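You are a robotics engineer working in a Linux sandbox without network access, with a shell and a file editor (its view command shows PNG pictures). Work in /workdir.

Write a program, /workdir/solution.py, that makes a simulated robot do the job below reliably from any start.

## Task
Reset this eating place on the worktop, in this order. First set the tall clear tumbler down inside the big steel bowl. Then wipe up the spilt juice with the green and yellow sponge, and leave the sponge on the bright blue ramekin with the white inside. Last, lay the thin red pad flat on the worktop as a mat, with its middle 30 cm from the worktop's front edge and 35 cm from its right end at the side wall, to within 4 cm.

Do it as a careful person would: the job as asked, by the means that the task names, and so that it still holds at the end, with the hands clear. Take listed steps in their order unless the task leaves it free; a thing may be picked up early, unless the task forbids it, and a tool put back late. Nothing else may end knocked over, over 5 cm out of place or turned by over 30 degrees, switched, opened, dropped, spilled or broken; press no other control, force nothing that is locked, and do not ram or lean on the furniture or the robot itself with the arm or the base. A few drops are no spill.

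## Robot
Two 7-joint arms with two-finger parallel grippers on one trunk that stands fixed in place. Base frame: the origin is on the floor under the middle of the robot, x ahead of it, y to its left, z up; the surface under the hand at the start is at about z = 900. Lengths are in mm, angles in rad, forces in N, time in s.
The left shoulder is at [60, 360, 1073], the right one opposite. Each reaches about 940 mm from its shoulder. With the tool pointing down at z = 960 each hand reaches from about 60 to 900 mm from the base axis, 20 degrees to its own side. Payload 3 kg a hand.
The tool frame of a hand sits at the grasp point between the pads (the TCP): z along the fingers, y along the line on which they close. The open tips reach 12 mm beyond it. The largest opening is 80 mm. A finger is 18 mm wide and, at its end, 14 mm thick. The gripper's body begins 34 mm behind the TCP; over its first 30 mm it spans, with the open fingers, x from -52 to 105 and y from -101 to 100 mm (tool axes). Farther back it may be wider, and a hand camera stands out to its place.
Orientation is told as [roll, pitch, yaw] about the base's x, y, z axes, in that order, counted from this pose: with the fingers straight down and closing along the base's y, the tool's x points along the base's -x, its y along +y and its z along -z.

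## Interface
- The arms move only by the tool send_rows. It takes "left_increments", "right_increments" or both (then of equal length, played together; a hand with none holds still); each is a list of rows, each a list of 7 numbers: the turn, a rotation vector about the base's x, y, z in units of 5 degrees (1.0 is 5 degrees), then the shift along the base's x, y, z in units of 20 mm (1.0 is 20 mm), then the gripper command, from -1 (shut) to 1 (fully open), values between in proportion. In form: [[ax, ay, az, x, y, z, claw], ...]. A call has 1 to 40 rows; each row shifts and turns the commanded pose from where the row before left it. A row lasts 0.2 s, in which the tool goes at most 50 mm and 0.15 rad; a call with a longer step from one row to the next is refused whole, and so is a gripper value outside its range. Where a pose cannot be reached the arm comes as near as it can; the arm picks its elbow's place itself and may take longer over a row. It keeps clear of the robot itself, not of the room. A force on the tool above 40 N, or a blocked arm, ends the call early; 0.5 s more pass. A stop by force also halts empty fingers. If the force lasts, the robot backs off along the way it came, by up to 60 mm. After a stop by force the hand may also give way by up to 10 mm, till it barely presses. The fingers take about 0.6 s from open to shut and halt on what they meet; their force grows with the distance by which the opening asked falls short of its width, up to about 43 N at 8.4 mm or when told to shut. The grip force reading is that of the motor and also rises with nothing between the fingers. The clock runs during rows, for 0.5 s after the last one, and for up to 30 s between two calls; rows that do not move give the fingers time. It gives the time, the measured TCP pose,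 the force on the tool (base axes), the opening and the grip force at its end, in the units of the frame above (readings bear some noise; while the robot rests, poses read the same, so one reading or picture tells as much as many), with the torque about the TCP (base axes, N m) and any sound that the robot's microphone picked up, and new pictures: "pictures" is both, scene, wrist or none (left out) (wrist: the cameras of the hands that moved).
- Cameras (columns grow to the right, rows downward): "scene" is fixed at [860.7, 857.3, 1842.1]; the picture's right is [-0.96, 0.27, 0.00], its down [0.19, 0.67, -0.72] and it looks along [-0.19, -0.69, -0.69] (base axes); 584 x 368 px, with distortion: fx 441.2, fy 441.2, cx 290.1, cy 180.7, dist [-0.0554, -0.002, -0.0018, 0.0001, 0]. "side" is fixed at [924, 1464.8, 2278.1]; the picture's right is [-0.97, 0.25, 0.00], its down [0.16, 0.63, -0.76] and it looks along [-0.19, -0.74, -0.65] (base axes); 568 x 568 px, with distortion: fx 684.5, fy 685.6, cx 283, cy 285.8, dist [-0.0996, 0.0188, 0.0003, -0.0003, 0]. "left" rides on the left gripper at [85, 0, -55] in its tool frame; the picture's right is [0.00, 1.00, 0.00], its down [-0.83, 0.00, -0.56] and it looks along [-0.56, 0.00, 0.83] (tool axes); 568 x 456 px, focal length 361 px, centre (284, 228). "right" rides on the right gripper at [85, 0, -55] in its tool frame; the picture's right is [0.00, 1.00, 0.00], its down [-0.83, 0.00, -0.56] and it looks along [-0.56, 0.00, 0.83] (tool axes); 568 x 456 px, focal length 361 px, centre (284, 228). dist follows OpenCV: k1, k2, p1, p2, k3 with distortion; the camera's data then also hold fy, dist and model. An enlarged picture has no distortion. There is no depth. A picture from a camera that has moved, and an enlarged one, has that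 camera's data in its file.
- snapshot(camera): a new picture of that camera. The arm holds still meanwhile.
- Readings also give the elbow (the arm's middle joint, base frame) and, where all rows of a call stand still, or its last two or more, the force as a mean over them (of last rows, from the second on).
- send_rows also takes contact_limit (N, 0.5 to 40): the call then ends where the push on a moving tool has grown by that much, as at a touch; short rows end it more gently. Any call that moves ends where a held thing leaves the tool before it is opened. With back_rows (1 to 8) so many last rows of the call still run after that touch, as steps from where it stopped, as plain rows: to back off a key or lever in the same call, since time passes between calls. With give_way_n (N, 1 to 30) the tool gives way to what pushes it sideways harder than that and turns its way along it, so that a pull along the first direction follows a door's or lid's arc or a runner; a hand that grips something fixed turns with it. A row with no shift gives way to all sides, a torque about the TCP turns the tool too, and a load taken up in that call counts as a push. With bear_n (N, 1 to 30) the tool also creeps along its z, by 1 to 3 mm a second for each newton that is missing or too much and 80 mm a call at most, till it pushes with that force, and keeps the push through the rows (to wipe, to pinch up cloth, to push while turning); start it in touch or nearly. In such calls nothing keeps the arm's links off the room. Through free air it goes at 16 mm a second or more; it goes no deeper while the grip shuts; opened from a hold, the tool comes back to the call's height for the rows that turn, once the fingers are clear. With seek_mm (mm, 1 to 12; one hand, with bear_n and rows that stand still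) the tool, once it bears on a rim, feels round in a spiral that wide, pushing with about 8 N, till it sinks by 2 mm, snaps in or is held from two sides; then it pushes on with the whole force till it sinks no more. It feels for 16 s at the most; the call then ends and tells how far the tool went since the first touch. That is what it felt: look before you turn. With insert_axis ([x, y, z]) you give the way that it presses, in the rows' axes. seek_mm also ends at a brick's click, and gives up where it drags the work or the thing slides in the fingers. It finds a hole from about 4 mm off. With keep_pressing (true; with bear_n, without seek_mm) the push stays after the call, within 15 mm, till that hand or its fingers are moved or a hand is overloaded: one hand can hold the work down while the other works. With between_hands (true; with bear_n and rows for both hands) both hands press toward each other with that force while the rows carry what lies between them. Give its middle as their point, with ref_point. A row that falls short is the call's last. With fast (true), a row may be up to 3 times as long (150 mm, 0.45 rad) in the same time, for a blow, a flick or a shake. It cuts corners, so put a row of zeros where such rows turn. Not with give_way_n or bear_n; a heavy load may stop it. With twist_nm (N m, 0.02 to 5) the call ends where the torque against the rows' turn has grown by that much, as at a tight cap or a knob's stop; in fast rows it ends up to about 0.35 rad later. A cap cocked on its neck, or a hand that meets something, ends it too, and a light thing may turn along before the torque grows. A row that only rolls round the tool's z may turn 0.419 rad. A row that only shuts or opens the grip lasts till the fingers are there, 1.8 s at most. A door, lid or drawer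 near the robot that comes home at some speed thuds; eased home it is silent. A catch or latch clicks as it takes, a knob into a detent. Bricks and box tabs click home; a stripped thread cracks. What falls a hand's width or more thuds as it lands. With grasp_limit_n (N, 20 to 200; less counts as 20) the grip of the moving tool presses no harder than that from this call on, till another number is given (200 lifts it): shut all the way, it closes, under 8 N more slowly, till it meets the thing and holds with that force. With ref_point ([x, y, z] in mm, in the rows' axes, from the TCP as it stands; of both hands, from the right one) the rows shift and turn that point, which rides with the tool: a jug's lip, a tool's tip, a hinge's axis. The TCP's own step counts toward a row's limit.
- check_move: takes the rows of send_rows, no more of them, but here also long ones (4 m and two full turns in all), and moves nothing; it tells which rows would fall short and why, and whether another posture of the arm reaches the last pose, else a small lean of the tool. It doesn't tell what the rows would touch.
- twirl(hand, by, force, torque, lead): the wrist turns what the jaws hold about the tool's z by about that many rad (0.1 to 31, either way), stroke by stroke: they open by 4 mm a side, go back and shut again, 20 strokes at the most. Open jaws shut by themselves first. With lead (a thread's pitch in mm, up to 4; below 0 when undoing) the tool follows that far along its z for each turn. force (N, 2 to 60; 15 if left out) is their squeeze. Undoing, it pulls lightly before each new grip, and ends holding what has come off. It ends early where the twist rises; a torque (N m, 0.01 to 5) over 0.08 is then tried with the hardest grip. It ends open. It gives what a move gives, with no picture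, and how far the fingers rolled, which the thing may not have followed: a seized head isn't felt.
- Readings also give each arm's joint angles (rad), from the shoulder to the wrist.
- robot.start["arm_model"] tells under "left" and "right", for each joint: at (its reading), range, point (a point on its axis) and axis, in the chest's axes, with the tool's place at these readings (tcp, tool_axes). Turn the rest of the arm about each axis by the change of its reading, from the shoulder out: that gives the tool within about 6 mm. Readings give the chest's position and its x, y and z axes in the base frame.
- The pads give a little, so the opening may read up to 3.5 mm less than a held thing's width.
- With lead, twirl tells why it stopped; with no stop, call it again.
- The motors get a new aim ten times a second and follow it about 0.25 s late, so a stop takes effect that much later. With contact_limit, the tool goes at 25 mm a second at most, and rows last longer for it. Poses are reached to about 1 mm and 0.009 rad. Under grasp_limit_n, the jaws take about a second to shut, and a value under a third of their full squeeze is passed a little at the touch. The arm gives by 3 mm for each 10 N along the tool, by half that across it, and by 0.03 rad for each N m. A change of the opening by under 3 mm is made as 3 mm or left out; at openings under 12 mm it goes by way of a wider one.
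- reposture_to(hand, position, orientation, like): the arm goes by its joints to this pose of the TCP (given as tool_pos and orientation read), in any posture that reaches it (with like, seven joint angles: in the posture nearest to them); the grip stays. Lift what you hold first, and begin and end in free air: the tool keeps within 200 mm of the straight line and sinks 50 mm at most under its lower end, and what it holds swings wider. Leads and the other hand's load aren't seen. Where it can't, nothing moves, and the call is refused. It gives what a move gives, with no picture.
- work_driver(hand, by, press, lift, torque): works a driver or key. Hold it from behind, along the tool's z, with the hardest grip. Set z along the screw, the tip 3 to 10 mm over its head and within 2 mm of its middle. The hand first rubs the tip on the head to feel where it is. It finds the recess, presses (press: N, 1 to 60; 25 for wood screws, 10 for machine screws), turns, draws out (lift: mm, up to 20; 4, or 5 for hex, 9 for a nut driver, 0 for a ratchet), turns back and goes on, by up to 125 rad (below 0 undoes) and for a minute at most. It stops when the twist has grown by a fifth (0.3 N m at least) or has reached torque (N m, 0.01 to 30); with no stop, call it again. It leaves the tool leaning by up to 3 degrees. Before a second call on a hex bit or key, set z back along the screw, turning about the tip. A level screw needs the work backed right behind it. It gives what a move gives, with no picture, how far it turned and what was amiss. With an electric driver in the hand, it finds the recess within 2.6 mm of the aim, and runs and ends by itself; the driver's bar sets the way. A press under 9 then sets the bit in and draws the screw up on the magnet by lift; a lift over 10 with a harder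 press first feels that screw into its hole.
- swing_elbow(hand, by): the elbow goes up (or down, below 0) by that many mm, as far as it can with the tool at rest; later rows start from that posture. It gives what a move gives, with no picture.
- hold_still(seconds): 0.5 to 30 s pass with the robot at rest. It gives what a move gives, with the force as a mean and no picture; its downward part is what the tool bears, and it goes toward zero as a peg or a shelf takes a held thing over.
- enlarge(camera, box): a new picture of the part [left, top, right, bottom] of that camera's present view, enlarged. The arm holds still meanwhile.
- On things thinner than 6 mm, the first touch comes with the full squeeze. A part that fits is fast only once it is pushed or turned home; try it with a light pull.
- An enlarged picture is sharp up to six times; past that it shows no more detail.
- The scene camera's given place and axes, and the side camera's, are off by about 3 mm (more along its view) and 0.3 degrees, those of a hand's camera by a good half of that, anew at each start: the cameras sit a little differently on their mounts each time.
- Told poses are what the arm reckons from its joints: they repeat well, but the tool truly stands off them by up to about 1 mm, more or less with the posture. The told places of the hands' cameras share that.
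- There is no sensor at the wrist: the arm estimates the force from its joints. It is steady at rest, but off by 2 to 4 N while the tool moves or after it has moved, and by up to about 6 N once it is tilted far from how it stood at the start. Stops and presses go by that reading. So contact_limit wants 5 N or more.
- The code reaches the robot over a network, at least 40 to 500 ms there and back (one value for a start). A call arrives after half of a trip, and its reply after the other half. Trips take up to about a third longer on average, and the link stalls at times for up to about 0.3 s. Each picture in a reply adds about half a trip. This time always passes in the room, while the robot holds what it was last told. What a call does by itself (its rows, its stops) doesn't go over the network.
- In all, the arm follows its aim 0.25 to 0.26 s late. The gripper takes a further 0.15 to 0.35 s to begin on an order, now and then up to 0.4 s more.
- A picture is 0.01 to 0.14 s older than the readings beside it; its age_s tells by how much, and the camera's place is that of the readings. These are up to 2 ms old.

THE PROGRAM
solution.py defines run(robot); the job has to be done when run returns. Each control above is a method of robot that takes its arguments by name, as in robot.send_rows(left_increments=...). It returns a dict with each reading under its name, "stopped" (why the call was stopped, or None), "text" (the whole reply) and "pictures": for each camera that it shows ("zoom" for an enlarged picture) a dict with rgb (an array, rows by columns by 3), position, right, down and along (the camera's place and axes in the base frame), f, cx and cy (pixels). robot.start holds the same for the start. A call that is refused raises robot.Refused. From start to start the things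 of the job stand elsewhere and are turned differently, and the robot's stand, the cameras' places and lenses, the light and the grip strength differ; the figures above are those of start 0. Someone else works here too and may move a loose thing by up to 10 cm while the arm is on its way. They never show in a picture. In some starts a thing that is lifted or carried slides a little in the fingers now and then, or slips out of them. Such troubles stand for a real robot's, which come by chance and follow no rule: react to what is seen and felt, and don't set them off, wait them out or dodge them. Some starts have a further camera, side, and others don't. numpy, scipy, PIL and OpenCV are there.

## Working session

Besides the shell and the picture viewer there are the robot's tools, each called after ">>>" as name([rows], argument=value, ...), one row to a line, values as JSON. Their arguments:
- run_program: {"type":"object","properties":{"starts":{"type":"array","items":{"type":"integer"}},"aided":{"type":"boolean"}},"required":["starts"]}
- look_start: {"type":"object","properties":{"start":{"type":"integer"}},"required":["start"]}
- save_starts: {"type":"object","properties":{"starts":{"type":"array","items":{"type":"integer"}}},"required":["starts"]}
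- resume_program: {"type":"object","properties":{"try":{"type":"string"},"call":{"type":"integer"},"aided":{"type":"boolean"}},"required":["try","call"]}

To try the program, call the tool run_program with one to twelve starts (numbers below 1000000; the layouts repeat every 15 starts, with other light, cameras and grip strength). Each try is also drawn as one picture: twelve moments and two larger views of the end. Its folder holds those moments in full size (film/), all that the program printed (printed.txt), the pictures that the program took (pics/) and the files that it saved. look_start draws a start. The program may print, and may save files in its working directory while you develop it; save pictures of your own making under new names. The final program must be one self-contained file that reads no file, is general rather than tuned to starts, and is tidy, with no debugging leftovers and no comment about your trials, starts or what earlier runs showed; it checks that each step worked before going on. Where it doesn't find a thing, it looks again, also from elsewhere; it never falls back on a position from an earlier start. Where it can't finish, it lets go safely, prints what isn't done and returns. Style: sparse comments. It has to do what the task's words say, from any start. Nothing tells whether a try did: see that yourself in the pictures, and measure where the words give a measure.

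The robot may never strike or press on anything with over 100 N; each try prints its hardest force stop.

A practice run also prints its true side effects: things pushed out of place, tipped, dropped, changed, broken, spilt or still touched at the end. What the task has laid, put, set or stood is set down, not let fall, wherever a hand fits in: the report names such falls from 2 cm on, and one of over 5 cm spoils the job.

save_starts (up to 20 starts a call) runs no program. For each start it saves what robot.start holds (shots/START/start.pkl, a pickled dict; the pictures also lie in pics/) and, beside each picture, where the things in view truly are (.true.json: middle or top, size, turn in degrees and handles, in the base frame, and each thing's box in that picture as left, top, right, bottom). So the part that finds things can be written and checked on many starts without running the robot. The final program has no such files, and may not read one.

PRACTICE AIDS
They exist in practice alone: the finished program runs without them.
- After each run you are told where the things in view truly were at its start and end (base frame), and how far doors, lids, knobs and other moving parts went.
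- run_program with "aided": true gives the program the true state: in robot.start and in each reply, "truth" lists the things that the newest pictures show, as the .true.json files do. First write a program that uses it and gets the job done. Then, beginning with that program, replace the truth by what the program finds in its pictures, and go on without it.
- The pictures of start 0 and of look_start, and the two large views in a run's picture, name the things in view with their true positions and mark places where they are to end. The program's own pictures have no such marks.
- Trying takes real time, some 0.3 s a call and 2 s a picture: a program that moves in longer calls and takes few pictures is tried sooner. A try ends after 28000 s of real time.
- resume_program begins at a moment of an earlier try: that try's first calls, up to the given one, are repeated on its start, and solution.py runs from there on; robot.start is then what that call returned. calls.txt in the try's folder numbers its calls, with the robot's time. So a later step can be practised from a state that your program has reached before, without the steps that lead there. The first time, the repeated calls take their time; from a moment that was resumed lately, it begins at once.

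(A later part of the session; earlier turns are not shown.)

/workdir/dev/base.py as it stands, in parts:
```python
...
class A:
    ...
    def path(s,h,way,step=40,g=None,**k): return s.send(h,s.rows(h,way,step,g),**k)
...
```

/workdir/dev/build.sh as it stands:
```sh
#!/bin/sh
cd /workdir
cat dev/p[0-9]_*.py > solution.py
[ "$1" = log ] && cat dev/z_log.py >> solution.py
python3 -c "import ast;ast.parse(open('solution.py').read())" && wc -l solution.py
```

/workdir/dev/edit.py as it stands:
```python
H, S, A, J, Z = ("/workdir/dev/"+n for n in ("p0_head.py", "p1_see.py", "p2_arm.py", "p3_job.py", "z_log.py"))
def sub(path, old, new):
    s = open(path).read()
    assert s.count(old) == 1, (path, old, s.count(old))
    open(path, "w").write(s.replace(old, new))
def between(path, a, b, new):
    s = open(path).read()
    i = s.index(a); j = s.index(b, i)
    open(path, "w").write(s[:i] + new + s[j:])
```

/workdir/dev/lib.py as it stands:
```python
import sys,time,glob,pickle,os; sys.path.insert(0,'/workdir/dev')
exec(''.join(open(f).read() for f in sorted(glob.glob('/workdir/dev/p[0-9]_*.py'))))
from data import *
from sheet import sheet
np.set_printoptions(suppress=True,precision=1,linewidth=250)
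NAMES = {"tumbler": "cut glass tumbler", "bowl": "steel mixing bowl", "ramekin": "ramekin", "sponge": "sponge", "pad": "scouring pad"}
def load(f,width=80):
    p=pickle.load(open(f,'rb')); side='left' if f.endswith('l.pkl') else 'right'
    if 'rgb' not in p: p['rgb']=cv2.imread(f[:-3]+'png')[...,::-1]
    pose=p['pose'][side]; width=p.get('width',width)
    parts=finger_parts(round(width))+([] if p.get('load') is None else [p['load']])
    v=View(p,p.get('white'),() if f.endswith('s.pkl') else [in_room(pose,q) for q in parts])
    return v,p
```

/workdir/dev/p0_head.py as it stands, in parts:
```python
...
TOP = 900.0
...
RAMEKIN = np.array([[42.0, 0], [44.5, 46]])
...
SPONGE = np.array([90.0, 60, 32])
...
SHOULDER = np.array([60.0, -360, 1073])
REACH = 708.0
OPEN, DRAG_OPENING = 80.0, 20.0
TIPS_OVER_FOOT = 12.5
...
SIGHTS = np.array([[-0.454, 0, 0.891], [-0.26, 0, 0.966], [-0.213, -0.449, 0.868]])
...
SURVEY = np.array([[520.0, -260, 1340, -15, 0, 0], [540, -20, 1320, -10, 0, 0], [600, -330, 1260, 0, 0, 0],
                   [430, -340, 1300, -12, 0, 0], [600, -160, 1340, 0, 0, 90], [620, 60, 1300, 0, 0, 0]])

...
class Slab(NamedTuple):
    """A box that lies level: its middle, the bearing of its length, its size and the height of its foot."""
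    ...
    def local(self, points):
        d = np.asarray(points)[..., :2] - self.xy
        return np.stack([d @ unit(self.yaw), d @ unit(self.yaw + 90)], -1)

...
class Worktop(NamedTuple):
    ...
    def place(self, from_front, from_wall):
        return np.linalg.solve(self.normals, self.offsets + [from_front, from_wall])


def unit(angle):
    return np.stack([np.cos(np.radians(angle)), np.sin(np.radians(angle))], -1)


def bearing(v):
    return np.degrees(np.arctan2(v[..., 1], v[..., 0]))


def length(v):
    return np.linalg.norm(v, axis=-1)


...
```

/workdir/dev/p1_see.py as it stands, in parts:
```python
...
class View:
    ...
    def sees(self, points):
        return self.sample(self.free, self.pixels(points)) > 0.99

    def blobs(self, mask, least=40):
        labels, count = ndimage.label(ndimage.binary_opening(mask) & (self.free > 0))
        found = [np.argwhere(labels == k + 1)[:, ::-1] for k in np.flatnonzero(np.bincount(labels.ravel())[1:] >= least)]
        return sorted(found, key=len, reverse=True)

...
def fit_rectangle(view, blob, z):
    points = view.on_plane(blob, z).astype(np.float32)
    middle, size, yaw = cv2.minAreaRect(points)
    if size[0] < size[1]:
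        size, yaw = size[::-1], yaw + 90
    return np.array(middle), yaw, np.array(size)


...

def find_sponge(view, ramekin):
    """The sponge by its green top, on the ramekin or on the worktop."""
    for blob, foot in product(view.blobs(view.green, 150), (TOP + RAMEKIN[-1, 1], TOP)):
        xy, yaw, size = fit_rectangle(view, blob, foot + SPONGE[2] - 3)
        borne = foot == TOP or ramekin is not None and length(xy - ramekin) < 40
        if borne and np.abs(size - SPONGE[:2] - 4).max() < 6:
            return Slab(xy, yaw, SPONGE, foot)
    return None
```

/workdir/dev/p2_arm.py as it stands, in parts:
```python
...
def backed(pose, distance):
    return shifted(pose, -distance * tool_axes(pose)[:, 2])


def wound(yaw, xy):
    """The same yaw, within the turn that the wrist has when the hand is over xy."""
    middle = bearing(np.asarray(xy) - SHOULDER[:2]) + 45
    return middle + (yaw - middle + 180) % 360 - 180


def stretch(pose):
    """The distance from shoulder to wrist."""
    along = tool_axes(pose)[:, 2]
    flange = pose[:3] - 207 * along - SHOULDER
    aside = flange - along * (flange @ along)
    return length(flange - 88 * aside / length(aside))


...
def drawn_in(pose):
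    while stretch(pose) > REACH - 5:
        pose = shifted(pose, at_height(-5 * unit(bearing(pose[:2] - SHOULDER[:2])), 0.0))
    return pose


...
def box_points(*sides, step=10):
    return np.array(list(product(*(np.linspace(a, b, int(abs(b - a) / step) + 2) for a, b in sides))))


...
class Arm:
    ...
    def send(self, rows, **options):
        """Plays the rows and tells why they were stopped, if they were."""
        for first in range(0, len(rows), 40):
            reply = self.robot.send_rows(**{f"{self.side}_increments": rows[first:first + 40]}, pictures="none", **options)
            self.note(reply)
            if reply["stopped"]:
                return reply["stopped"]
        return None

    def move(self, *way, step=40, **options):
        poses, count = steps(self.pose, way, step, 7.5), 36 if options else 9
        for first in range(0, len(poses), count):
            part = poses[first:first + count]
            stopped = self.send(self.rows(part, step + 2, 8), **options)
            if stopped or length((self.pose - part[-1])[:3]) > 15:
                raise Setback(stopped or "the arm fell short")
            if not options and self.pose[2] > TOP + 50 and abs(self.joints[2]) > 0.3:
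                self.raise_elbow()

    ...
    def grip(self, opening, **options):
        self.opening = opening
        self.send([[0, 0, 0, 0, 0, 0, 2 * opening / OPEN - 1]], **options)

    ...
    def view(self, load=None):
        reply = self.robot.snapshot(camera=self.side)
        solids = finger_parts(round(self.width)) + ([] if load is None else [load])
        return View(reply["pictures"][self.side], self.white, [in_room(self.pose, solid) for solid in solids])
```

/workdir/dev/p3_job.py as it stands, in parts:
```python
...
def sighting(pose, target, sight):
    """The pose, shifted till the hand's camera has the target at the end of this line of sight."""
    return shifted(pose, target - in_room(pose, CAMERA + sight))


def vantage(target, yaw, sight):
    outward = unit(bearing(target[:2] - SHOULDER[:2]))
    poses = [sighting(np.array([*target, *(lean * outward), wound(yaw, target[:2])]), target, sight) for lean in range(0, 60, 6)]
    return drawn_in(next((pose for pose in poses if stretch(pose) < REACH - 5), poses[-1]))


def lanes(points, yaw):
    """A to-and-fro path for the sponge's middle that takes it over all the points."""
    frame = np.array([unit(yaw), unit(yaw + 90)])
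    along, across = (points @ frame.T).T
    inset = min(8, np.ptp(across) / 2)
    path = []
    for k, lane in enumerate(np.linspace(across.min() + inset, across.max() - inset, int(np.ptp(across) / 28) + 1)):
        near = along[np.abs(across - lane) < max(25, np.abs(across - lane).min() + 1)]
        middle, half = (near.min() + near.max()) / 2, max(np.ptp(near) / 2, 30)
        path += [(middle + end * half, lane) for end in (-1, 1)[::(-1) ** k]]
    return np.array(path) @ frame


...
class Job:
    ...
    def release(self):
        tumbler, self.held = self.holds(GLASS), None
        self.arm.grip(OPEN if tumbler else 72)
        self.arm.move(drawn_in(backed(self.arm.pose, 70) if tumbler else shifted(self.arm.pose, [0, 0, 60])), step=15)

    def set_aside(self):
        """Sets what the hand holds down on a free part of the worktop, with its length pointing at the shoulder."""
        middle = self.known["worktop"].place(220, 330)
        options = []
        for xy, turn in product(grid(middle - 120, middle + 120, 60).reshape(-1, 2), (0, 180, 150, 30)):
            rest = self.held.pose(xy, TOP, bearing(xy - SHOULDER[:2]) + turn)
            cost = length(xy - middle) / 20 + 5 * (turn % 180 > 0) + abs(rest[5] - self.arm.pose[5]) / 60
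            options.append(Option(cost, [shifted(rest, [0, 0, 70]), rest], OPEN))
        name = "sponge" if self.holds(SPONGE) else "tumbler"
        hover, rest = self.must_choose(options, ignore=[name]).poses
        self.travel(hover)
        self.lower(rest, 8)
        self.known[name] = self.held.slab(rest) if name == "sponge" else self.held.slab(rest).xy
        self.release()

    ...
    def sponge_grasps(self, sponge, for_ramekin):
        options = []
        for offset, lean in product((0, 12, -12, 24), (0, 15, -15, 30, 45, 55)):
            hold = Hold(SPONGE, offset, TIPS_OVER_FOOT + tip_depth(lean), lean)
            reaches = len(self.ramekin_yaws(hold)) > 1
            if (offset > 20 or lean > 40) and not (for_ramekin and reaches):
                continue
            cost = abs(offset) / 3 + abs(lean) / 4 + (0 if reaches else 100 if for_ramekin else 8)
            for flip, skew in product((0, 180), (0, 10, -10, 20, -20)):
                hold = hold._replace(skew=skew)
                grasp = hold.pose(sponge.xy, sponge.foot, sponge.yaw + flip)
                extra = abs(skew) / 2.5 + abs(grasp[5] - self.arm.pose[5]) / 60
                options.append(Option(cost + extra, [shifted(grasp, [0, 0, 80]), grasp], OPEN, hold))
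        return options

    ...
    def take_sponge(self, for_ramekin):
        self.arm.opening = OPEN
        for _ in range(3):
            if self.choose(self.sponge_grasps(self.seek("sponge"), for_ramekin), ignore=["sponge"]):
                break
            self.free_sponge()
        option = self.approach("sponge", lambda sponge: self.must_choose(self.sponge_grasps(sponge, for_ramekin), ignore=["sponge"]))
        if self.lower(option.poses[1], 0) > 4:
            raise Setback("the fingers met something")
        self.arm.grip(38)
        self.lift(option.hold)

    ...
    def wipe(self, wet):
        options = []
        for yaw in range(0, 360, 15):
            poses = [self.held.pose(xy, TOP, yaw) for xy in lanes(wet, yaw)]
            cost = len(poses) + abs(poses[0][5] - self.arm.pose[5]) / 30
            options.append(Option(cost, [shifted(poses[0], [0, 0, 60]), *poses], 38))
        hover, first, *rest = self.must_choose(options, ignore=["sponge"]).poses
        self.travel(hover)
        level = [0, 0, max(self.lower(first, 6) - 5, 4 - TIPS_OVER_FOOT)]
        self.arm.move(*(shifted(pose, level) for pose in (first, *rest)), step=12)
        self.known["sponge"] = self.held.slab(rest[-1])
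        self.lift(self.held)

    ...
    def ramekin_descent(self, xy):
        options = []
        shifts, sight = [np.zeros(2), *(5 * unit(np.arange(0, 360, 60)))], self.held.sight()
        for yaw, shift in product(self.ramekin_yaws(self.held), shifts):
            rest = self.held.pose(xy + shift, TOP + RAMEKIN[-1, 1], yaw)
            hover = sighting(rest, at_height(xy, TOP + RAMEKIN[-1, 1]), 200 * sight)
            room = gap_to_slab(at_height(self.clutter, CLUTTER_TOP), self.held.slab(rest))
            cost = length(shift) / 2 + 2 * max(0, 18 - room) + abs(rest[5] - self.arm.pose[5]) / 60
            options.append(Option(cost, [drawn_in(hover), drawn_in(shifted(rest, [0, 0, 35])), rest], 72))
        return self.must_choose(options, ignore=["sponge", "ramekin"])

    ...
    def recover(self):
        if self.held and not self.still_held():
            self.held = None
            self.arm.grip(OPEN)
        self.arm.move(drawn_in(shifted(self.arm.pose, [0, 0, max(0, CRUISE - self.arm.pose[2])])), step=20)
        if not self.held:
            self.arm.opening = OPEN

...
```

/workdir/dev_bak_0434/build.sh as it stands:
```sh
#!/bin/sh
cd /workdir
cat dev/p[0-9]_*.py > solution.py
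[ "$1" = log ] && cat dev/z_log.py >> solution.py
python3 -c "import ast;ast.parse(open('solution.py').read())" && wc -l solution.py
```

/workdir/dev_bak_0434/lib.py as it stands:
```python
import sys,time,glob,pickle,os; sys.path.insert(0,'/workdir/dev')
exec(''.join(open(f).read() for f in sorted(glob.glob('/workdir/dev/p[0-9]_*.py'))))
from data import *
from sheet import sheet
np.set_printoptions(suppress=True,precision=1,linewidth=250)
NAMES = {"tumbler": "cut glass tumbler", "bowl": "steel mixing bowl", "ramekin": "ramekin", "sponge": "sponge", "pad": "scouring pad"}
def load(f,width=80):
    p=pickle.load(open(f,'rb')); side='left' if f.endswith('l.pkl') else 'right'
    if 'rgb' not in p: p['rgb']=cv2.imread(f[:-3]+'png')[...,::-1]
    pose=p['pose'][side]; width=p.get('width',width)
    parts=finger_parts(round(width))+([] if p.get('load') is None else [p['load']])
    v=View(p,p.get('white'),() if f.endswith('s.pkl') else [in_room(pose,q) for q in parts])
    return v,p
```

```bash
cd /workdir/dev; cat > /tmp/ed2.py <<'E'
import sys; sys.path.insert(0,'/workdir/dev')
from edit import *
sub(A, "abs(self.joints[2]) > 0.3", "abs(self.joints[2]) > 0.2")
between(J, "def vantage", "def lanes", '''def vantage(target, yaw, sight):
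    """A pose to look from, leant as little as will do for the wrist to be neither too far out nor too near."""
    outward = unit(bearing(target[:2] - SHOULDER[:2]))
    for lean in sorted(range(-24, 60, 6), key=abs):
        pose = sighting(np.array([*target, *(lean * outward), wound(yaw, target[:2])]), target, sight)
        if stretch(pose) < REACH - 5 and length(backed(pose, 207)[:2] - SHOULDER[:2]) > 450:
            break
    return drawn_in(pose)


''')
sub(J, "self.arm.grip(OPEN if tumbler else 72)", "self.arm.grip(OPEN)")
sub(J, "rest], 72))", "rest], OPEN))")
sub(J, "(0, 10, -10, 20, -20)):", "(0, 7, -7, 14, -14)):")
sub(J, "abs(skew) / 2.5", "abs(skew) / 2")
sub(J, "self.arm.grip(38)", "self.arm.grip(SPONGE_OPENING)")
sub(J, "*poses], 38))", "*poses], SPONGE_OPENING))")
sub(H, "OPEN, DRAG_OPENING = 80.0, 20.0", "OPEN, SPONGE_OPENING, DRAG_OPENING = 80.0, 34.0, 20.0")
between(S, "def find_sponge", "    return None\n\n" if False else "            return Slab(xy, yaw, SPONGE, foot)", "@@")
s=open(S).read(); s=s[:s.index("@@")]+'''def find_sponge(view, ramekin):
    """The sponge by its upper layer, green or yellow, on the ramekin or on the worktop."""
    for (mask, thick), foot in product(((view.green, 6), (view.yellow, 26)), (TOP + RAMEKIN[-1, 1], TOP)):
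        for blob in view.blobs(mask, 150):
            z = foot + SPONGE[2] - thick / 2
            xy, yaw, size = fit_rectangle(view, blob, z)
            sponge = Slab(xy, yaw, SPONGE, foot)
            sides = thick * np.abs(sponge.local(view.place)) / (view.place[2] - z)
            borne = foot == TOP or ramekin is not None and length(xy - ramekin) < 40
            if borne and np.abs(size - sides - SPONGE[:2] - 2).max() < 6:
                return sponge
    return None
'''
open(S,'w').write(s)
E
python3 /tmp/ed2.py; cat > t_sp.py <<'E'
from lib import *
print([round(stretch(p)) for p in SURVEY])
rows=[]
for f in sorted(glob.glob('/workdir/runs/01[48]_start*/v[0-9][0-9].pkl')):
    v,p=load(f)
    if p.get('load') is not None or 'sponge' not in p['truth']: continue
    c=np.array(p['truth']['sponge']['centre'],float)
    if c[2]>975 or not v.sees(box_points((-25,25),(-25,25),(16,16.1))+c).all(): continue
    ram=np.array(p['truth']['ramekin']['centre'][:2]) if 'ramekin' in p['truth'] else None
    s=find_sponge(v,ram)
    flip='018_start3/' in f and c[1]<-250
    mask,thick=(v.yellow,26) if flip else (v.green,6)
    b=v.blobs(mask,150); e=None
    if b:
        z=c[2]+16-thick/2; xy,yaw,size=min((fit_rectangle(v,x,z) for x in b),key=lambda r:length(r[0]-c[:2]))
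        e=size-thick*np.abs(Slab(xy,yaw,SPONGE).local(v.place))/(v.place[2]-z)-SPONGE[:2]
    rows.append(e if e is not None else [99,99])
    if flip or s is None or length(s.xy-c[:2])>6 or abs(s.foot+16-c[2])>3: print(f[14:],c,'flip' if flip else '',None if s is None else (s.xy-c[:2],s.foot),'size err',e,'dist',round(length(v.place-c)))
rows=np.array(rows); print(len(rows),np.percentile(rows,[2,10,50,90,98],axis=0).T)
E
python3 t_sp.py
```

```text
[657, 705, 600, 555, 680, 750]
014_start10/v22.pkl [753.  19. 962.]  None size err [-4.4 -1.9] dist 597
014_start11/v18.pkl [802. -27. 962.]  None size err [-6.7 -1.4] dist 581
014_start12/v28.pkl [708.  13. 962.]  (array([-1.7, -6.8]), np.float64(946.0)) size err [-0.2  1.2] dist 390
014_start12/v30.pkl [708.  13. 962.]  (array([-1.4, -6.3]), np.float64(946.0)) size err [-0.   1.3] dist 391
014_start4/v17.pkl [753.  16. 967.]  None size err [9.1 4.3] dist 313
014_start4/v18.pkl [753.  16. 967.]  None size err [9.8 1.6] dist 404
014_start4/v20.pkl [753.  16. 967.]  (array([ 2.7, -2.5]), np.float64(946.0)) size err [ 6.6 -0.7] dist 511
018_start3/v27.pkl [ 681. -291.  916.] flip (array([-3.9,  1.8]), 900.0) size err [-0.4  1.1] dist 551
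018_start3/v28.pkl [ 681. -291.  916.] flip (array([-3.7,  1.9]), 900.0) size err [-0.1  3.1] dist 586
018_start3/v29.pkl [ 681. -291.  916.] flip (array([-1. ,  0.2]), 900.0) size err [1.4 1.8] dist 434
018_start3/v30.pkl [ 681. -291.  916.] flip (array([-3.8,  0.7]), 900.0) size err [-0.3  1.5] dist 561
018_start3/v35.pkl [ 681. -291.  916.] flip (array([-2.7,  1.5]), 900.0) size err [0.  1.1] dist 550
018_start3/v36.pkl [ 681. -291.  916.] flip (array([-4.4,  2. ]), 900.0) size err [-0.4  4. ] dist 585
018_start3/v37.pkl [ 681. -291.  916.] flip (array([-1. ,  0.5]), 900.0) size err [1.6 2.2] dist 434
018_start3/v38.pkl [ 681. -291.  916.] flip (array([-3.8,  0.3]), 900.0) size err [-0.3  1.5] dist 560
018_start3/v43.pkl [ 681. -291.  916.] flip (array([-2.9,  1.4]), 900.0) size err [-0.1  1. ] dist 551
018_start3/v44.pkl [ 681. -291.  916.] flip (array([-4.4,  2.1]), 900.0) size err [-0.1  3.9] dist 586
018_start3/v45.pkl [ 681. -291.  916.] flip (array([-0.8,  0.8]), 900.0) size err [1.4 2. ] dist 433
018_start3/v46.pkl [ 681. -291.  916.] flip (array([-3.7,  0.5]), 900.0) size err [-0.1  1.5] dist 560
018_start3/v51.pkl [ 681. -291.  916.] flip (array([-3.,  2.]), 900.0) size err [-0.7  1. ] dist 551
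018_start3/v52.pkl [ 681. -291.  916.] flip (array([-4.5,  2.5]), 900.0) size err [-0.4  3.7] dist 585
018_start3/v53.pkl [ 681. -291.  916.] flip (array([-1.5,  0.4]), 900.0) size err [1.6 2. ] dist 434
018_start3/v54.pkl [ 681. -291.  916.] flip (array([-3.7,  0.3]), 900.0) size err [-0.3  1.3] dist 560
176 [[-2.8 -0.4  2.1  4.1  5.7]
 [-2.5  1.1  2.7  5.3  6.2]]
```

```bash
cd /workdir/dev; sed -i 's/\[620, 60, 1300, 0, 0, 0\]/[560, 30, 1300, 0, 0, 0]/' p0_head.py; python3 -c "
from lib import *
print([round(stretch(p)) for p in SURVEY])
for t in ([460,-332,950],[512,-352,950],[460,-50,950],[900,-300,950],[925,-25,950],[500,157,950]):
  for yaw in (10,100,200): print(t,yaw,vantage(np.array(t,float),yaw,330*SIGHTS[0]))
"; sh build.sh log
```

```text
[657, 705, 600, 555, 680, 698]
[460, -332, 950] 10 [ 473.  -337.9 1197.3  -18.    -1.3   10. ]
[460, -332, 950] 100 [ 496.1 -394.1 1187.    -6.    -0.4  100. ]
[460, -332, 950] 200 [ 520.9 -309.8 1189.     0.     0.   200. ]
[512, -352, 950] 10 [ 499.3 -362.4 1197.1  -12.    -0.2   10. ]
[512, -352, 950] 100 [ 523.3 -415.8 1189.     0.     0.   100. ]
[512, -352, 950] 200 [ 572.9 -329.8 1189.     0.     0.   200. ]
[460, -50, 950] 10 [ 416.2  -45.8 1193.7   -4.7   -3.7   10. ]
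[460, -50, 950] 100 [ 471.3 -113.8 1189.     0.     0.   100. ]
[460, -50, 950] 200 [ 520.9  -27.8 1189.     0.     0.   200. ]
[900, -300, 950] 10 [ 788.  -314.7 1170.4   12.     0.9   10. ]
[900, -300, 950] 100 [ 837.3 -369.1 1179.4   18.     1.3  100. ]
[900, -300, 950] 200 [ 858.6 -285.1 1193.7   23.9    1.7  200. ]
[925, -25, 950] 10 [ 795.2  -61.8 1157.7   16.8    6.5   10. ]
[925, -25, 950] 100 [ 846.6 -123.6 1163.3   22.4    8.7  100. ]
[925, -25, 950] 200 [ 843.4  -58.  1181.5   33.6   13.   200. ]
[500, 157, 950] 10 [ 436.2  145.7 1189.     0.     0.    10. ]
[500, 157, 950] 100 [ 511.3   93.2 1189.     0.     0.   100. ]
[500, 157, 950] 200 [ 544.5  159.9 1193.6    3.9    4.6  200. ]
1145 solution.py
```

>>> run_program(starts=[3,16,12,58,68,36,22,39,41,29], aided=true)

```text
start 3: the program ran to its end; ended at 201 s after 124 calls; force stops 0; side effects: none; picture: runs/019_start3/film.png
truly, at the start (base frame, mm): cut glass tumbler middle [764.0, -226.0, 959.0], turned -38.0 degrees; steel mixing bowl middle [504.0, 157.0, 953.0], turned -179.0 degrees; sponge middle [461.0, -49.0, 916.0]; ramekin middle [733.0, -39.0, 923.0], turned -170.0 degrees; scouring pad middle [606.0, -412.0, 905.0], turned -128.0 degrees; right end of the worktop top [965.0, -320.0, 900.0], turned -90.0 degrees; oil bottle cap middle [820.0, 285.0, 1113.0], turned -80.0 degrees; yellow egg separator middle [720.0, 138.0, 944.0], turned -115.0 degrees; oil bottle middle [820.0, 285.0, 1009.0], turned -80.0 degrees; clean floral bowl middle [730.0, 160.0, 928.0], turned -90.0 degrees; salt pot middle [700.0, 285.0, 920.0], turned -90.0 degrees; lemon juice jug middle [715.0, 395.0, 940.0], turned 110.0 degrees
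truly, at the end (base frame, mm): cut glass tumbler middle [503.0, 155.0, 962.0], turned 1.0 degrees; steel mixing bowl middle [504.0, 157.0, 953.0], turned -179.0 degrees; sponge middle [736.0, -36.0, 962.0]; ramekin middle [733.0, -39.0, 923.0], turned -170.0 degrees; scouring pad middle [696.0, -192.0, 905.0], turned -128.0 degrees; right end of the worktop top [965.0, -320.0, 900.0], turned -90.0 degrees
truly, parts that move: dial turns from 0 (shut) to 355 (open) degrees: 0 at the start, 0 to 0 on the way, 0 at the end; kitchen scale tare button slides from 0 (shut) to 2 (open) mm: -0 at the start, -0 to -0 on the way, -0 at the end
All done.

start 16: the program ran to its end; ended at 251 s after 125 calls; force stops 0; side effects: none; picture: runs/019_start16/film.png
truly, at the start (base frame, mm): cut glass tumbler middle [729.0, -216.0, 959.0], turned -50.0 degrees; steel mixing bowl middle [530.0, 170.0, 953.0], turned -90.0 degrees; sponge middle [577.0, -6.0, 916.0]; ramekin middle [700.0, 20.0, 923.0], turned -90.0 degrees; scouring pad middle [460.0, -332.0, 905.0], turned 54.0 degrees; right end of the worktop top [965.0, -320.0, 900.0], turned -90.0 degrees; oil bottle cap middle [820.0, 285.0, 1113.0], turned -80.0 degrees; yellow egg separator middle [720.0, 138.0, 944.0], turned -115.0 degrees; clean floral bowl middle [730.0, 160.0, 928.0], turned -90.0 degrees; salt pot middle [700.0, 285.0, 920.0], turned -90.0 degrees; oil bottle middle [820.0, 285.0, 1009.0], turned -80.0 degrees; lemon juice jug middle [715.0, 395.0, 940.0], turned 110.0 degrees
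truly, at the end (base frame, mm): cut glass tumbler middle [530.0, 167.0, 962.0], turned -14.0 degrees; steel mixing bowl middle [530.0, 170.0, 953.0], turned -90.0 degrees; sponge middle [704.0, 18.0, 962.0]; ramekin middle [700.0, 20.0, 923.0], turned -90.0 degrees; scouring pad middle [699.0, -202.0, 905.0], turned 55.0 degrees; right end of the worktop top [965.0, -320.0, 900.0], turned -90.0 degrees
truly, parts that move: dial turns from 0 (shut) to 355 (open) degrees: 0 at the start, 0 to 0 on the way, 0 at the end; kitchen scale tare button slides from 0 (shut) to 2 (open) mm: -0 at the start, -0 to -0 on the way, -0 at the end
All done.

start 12: the program ran to its end; ended at 191 s after 119 calls; force stops 0; side effects: none; picture: runs/019_start12/film.png
truly, at the start (base frame, mm): cut glass tumbler middle [796.0, -183.0, 959.0], turned 41.0 degrees; steel mixing bowl middle [492.0, 163.0, 953.0], turned 10.0 degrees; sponge middle [497.0, -56.0, 916.0]; ramekin middle [700.0, 20.0, 923.0], turned -90.0 degrees; scouring pad middle [512.0, -352.0, 905.0], turned -26.0 degrees; right end of the worktop top [965.0, -320.0, 900.0], turned -90.0 degrees; yellow egg separator middle [720.0, 138.0, 944.0], turned -115.0 degrees; oil bottle cap middle [820.0, 285.0, 1113.0], turned -80.0 degrees; clean floral bowl middle [730.0, 160.0, 928.0], turned -90.0 degrees; salt pot middle [700.0, 285.0, 920.0], turned -90.0 degrees; oil bottle middle [820.0, 285.0, 1009.0], turned -80.0 degrees; lemon juice jug middle [715.0, 395.0, 940.0], turned 110.0 degrees
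truly, at the end (base frame, mm): cut glass tumbler middle [492.0, 165.0, 962.0], turned 78.0 degrees; steel mixing bowl middle [492.0, 163.0, 953.0], turned 10.0 degrees; sponge middle [708.0, 19.0, 962.0]; ramekin middle [700.0, 20.0, 923.0], turned -90.0 degrees; scouring pad middle [701.0, -194.0, 905.0], turned -27.0 degrees; right end of the worktop top [965.0, -320.0, 900.0], turned -90.0 degrees
truly, parts that move: dial turns from 0 (shut) to 355 (open) degrees: 0 at the start, 0 to 0 on the way, 0 at the end; kitchen scale tare button slides from 0 (shut) to 2 (open) mm: -0 at the start, -0 to -0 on the way, -0 at the end
All done.

start 58: the program ran to its end; ended at 382 s after 222 calls; force stops 0; side effects: none; picture: runs/019_start58/film.png
truly, at the start (base frame, mm): cut glass tumbler middle [871.0, -304.0, 959.0], turned 154.0 degrees; steel mixing bowl middle [593.0, 193.0, 953.0], turned -8.0 degrees; sponge middle [590.0, -37.0, 916.0]; ramekin middle [925.0, -25.0, 923.0], turned 177.0 degrees; scouring pad middle [601.0, -296.0, 905.0], turned -3.0 degrees; right end of the worktop top [1065.0, -320.0, 900.0], turned -90.0 degrees
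truly, at the end (base frame, mm): cut glass tumbler middle [589.0, 193.0, 962.0], turned -160.0 degrees; steel mixing bowl middle [593.0, 193.0, 953.0], turned -8.0 degrees; sponge middle [721.0, -160.0, 916.0]; ramekin middle [945.0, 29.0, 923.0], turned 177.0 degrees; scouring pad middle [601.0, -296.0, 905.0], turned -3.0 degrees; right end of the worktop top [1065.0, -320.0, 900.0], turned -90.0 degrees
truly, parts that move: dial turns from 0 (shut) to 355 (open) degrees: 0 at the start, 0 to 0 on the way, 0 at the end; kitchen scale tare button slides from 0 (shut) to 2 (open) mm: -0 at the start, -0 to -0 on the way, -0 at the end
leave the sponge on the ramekin: the ramekin has been moved
leave the sponge on the ramekin: there is no clear way for the hand
leave the sponge on the ramekin: there is no clear way for the hand
leave the sponge on the ramekin: there is no clear way for the hand
leave the sponge on the ramekin: there is no clear way for the hand
Not done: leave the sponge on the ramekin; lay the pad in its place

start 68: the program ran to its end; ended at 217 s after 136 calls; force stops 0; side effects: none; picture: runs/019_start68/film.png
truly, at the start (base frame, mm): cut glass tumbler middle [811.0, -203.0, 959.0], turned -128.0 degrees; steel mixing bowl middle [530.0, 170.0, 953.0], turned -90.0 degrees; sponge middle [535.0, 6.0, 916.0]; ramekin middle [700.0, 20.0, 923.0], turned -90.0 degrees; scouring pad middle [484.0, -248.0, 905.0], turned 3.0 degrees; right end of the worktop top [965.0, -320.0, 900.0], turned -90.0 degrees; yellow egg separator middle [720.0, 138.0, 944.0], turned -115.0 degrees; clean floral bowl middle [730.0, 160.0, 928.0], turned -90.0 degrees; oil bottle cap middle [820.0, 285.0, 1113.0], turned -80.0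 degrees; salt pot middle [700.0, 285.0, 920.0], turned -90.0 degrees
truly, at the end (base frame, mm): cut glass tumbler middle [529.0, 169.0, 962.0], turned -92.0 degrees; steel mixing bowl middle [530.0, 170.0, 953.0], turned -90.0 degrees; sponge middle [707.0, 17.0, 962.0]; ramekin middle [700.0, 20.0, 923.0], turned -90.0 degrees; scouring pad middle [692.0, -191.0, 905.0], turned 3.0 degrees; right end of the worktop top [965.0, -320.0, 900.0], turned -90.0 degrees
truly, parts that move: dial turns from 0 (shut) to 355 (open) degrees: 0 at the start, 0 to 0 on the way, 0 at the end; kitchen scale tare button slides from 0 (shut) to 2 (open) mm: -0 at the start, -0 to -0 on the way, -0 at the end
All done.

start 36: the program ran to its end; ended at 194 s after 117 calls; force stops 0; side effects: none; picture: runs/019_start36/film.png
truly, at the start (base frame, mm): cut glass tumbler middle [705.0, -389.0, 959.0], turned -168.0 degrees; steel mixing bowl middle [530.0, 120.0, 953.0], turned -90.0 degrees; sponge middle [603.0, -92.0, 916.0]; ramekin middle [766.0, -111.0, 923.0], turned -170.0 degrees; scouring pad middle [536.0, -400.0, 905.0], turned -2.0 degrees; right end of the worktop top [965.0, -370.0, 900.0], turned -90.0 degrees; oil bottle cap middle [820.0, 235.0, 1113.0], turned -80.0 degrees; yellow egg separator middle [720.0, 88.0, 944.0], turned -115.0 degrees; clean floral bowl middle [730.0, 110.0, 928.0], turned -90.0 degrees
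truly, at the end (base frame, mm): cut glass tumbler middle [527.0, 116.0, 962.0], turned -120.0 degrees; steel mixing bowl middle [530.0, 120.0, 953.0], turned -90.0 degrees; sponge middle [764.0, -115.0, 962.0]; ramekin middle [766.0, -111.0, 923.0], turned -170.0 degrees; scouring pad middle [696.0, -244.0, 905.0], turned -2.0 degrees; right end of the worktop top [965.0, -370.0, 900.0], turned -90.0 degrees
truly, parts that move: dial turns from 0 (shut) to 355 (open) degrees: 0 at the start, 0 to 0 on the way, 0 at the end; kitchen scale tare button slides from 0 (shut) to 2 (open) mm: -0 at the start, -0 to -0 on the way, -0 at the end
All done.

start 22: the program ran to its end; ended at 208 s after 137 calls; force stops 0; side effects: none; picture: runs/019_start22/film.png
truly, at the start (base frame, mm): cut glass tumbler middle [826.0, -238.0, 959.0], turned 76.0 degrees; steel mixing bowl middle [580.0, 170.0, 953.0], turned -90.0 degrees; sponge middle [541.0, -8.0, 916.0]; ramekin middle [849.0, -34.0, 923.0], turned -88.0 degrees; scouring pad middle [520.0, -264.0, 905.0], turned 66.0 degrees; right end of the worktop top [1015.0, -320.0, 900.0], turned -90.0 degrees
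truly, at the end (base frame, mm): cut glass tumbler middle [578.0, 168.0, 962.0], turned 119.0 degrees; steel mixing bowl middle [580.0, 170.0, 953.0], turned -90.0 degrees; sponge middle [850.0, -39.0, 962.0]; ramekin middle [849.0, -34.0, 923.0], turned -88.0 degrees; scouring pad middle [745.0, -200.0, 905.0], turned 66.0 degrees; right end of the worktop top [1015.0, -320.0, 900.0], turned -90.0 degrees
truly, parts that move: dial turns from 0 (shut) to 355 (open) degrees: 0 at the start, 0 to 0 on the way, 0 at the end; kitchen scale tare button slides from 0 (shut) to 2 (open) mm: -0 at the start, -0 to -0 on the way, -0 at the end
All done.

start 39: the program ran to its end; ended at 202 s after 124 calls; force stops 0; side effects: none; picture: runs/019_start39/film.png
truly, at the start (base frame, mm): cut glass tumbler middle [803.0, -354.0, 959.0], turned 80.0 degrees; steel mixing bowl middle [503.0, 247.0, 953.0], turned 164.0 degrees; sponge middle [455.0, -89.0, 916.0]; ramekin middle [700.0, -30.0, 923.0], turned -90.0 degrees; scouring pad middle [467.0, -474.0, 905.0], turned -49.0 degrees; right end of the worktop top [965.0, -370.0, 900.0], turned -90.0 degrees; oil bottle cap middle [820.0, 235.0, 1113.0], turned -80.0 degrees; yellow egg separator middle [720.0, 88.0, 944.0], turned -115.0 degrees; clean floral bowl middle [730.0, 110.0, 928.0], turned -90.0 degrees; oil bottle middle [820.0, 235.0, 1009.0], turned -80.0 degrees; salt pot middle [700.0, 235.0, 920.0], turned -90.0 degrees; lemon juice jug middle [715.0, 345.0, 940.0], turned 110.0 degrees; kitchen scale tare button middle [884.0, 85.0, 919.0], slid to -0.0 (shut 0.0, open 2.0)
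truly, at the end (base frame, mm): cut glass tumbler middle [500.0, 248.0, 962.0], turned 133.0 degrees; steel mixing bowl middle [503.0, 247.0, 953.0], turned 164.0 degrees; sponge middle [702.0, -35.0, 962.0]; ramekin middle [700.0, -30.0, 923.0], turned -90.0 degrees; scouring pad middle [698.0, -249.0, 905.0], turned -50.0 degrees; right end of the worktop top [965.0, -370.0, 900.0], turned -90.0 degrees
truly, parts that move: kitchen scale tare button slides from 0 (shut) to 2 (open) mm: -0 at the start, -0 to -0 on the way, -0 at the end; dial turns from 0 (shut) to 355 (open) degrees: 0 at the start, 0 to 0 on the way, 0 at the end
All done.

start 41: the program ran to its end; ended at 215 s after 122 calls; force stops 0; side effects: none; picture: runs/019_start41/film.png
truly, at the start (base frame, mm): cut glass tumbler middle [889.0, -309.0, 959.0], turned -7.0 degrees; steel mixing bowl middle [615.0, 205.0, 953.0], turned 83.0 degrees; sponge middle [553.0, -23.0, 916.0]; ramekin middle [801.0, -28.0, 923.0], turned -127.0 degrees; scouring pad middle [641.0, -410.0, 905.0], turned -43.0 degrees; right end of the worktop top [1065.0, -320.0, 900.0], turned -90.0 degrees; yellow egg separator middle [820.0, 138.0, 944.0], turned -115.0 degrees; oil bottle cap middle [920.0, 285.0, 1113.0], turned -80.0 degrees; salt pot middle [800.0, 285.0, 920.0], turned -90.0 degrees; clean floral bowl middle [830.0, 160.0, 928.0], turned -90.0 degrees
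truly, at the end (base frame, mm): cut glass tumbler middle [610.0, 203.0, 962.0], turned 36.0 degrees; steel mixing bowl middle [615.0, 205.0, 953.0], turned 83.0 degrees; sponge middle [802.0, -28.0, 962.0]; ramekin middle [801.0, -28.0, 923.0], turned -127.0 degrees; scouring pad middle [798.0, -205.0, 905.0], turned -44.0 degrees; right end of the worktop top [1065.0, -320.0, 900.0], turned -90.0 degrees
truly, parts that move: dial turns from 0 (shut) to 355 (open) degrees: 0 at the start, 0 to 0 on the way, 0 at the end; kitchen scale tare button slides from 0 (shut) to 2 (open) mm: -0 at the start, -0 to -0 on the way, -0 at the end
All done.

start 29: the program ran to its end; ended at 192 s after 122 calls; force stops 0; side effects: none; picture: runs/019_start29/film.png
truly, at the start (base frame, mm): cut glass tumbler middle [959.0, -193.0, 959.0], turned -116.0 degrees; steel mixing bowl middle [598.0, 156.0, 953.0], turned 4.0 degrees; sponge middle [587.0, -32.0, 916.0]; ramekin middle [791.0, -42.0, 923.0], turned 90.0 degrees; scouring pad middle [816.0, -328.0, 905.0], turned 12.0 degrees; right end of the worktop top [1065.0, -320.0, 900.0], turned -90.0 degrees
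truly, at the end (base frame, mm): cut glass tumbler middle [597.0, 158.0, 962.0], turned -85.0 degrees; steel mixing bowl middle [598.0, 156.0, 953.0], turned 4.0 degrees; sponge middle [791.0, -40.0, 962.0]; ramekin middle [791.0, -42.0, 923.0], turned 90.0 degrees; scouring pad middle [799.0, -204.0, 905.0], turned 12.0 degrees; right end of the worktop top [1065.0, -320.0, 900.0], turned -90.0 degrees
truly, parts that move: dial turns from 0 (shut) to 355 (open) degrees: 0 at the start, 0 to 0 on the way, 0 at the end; kitchen scale tare button slides from 0 (shut) to 2 (open) mm: -0 at the start, -0 to -0 on the way, -0 at the end
All done.
```

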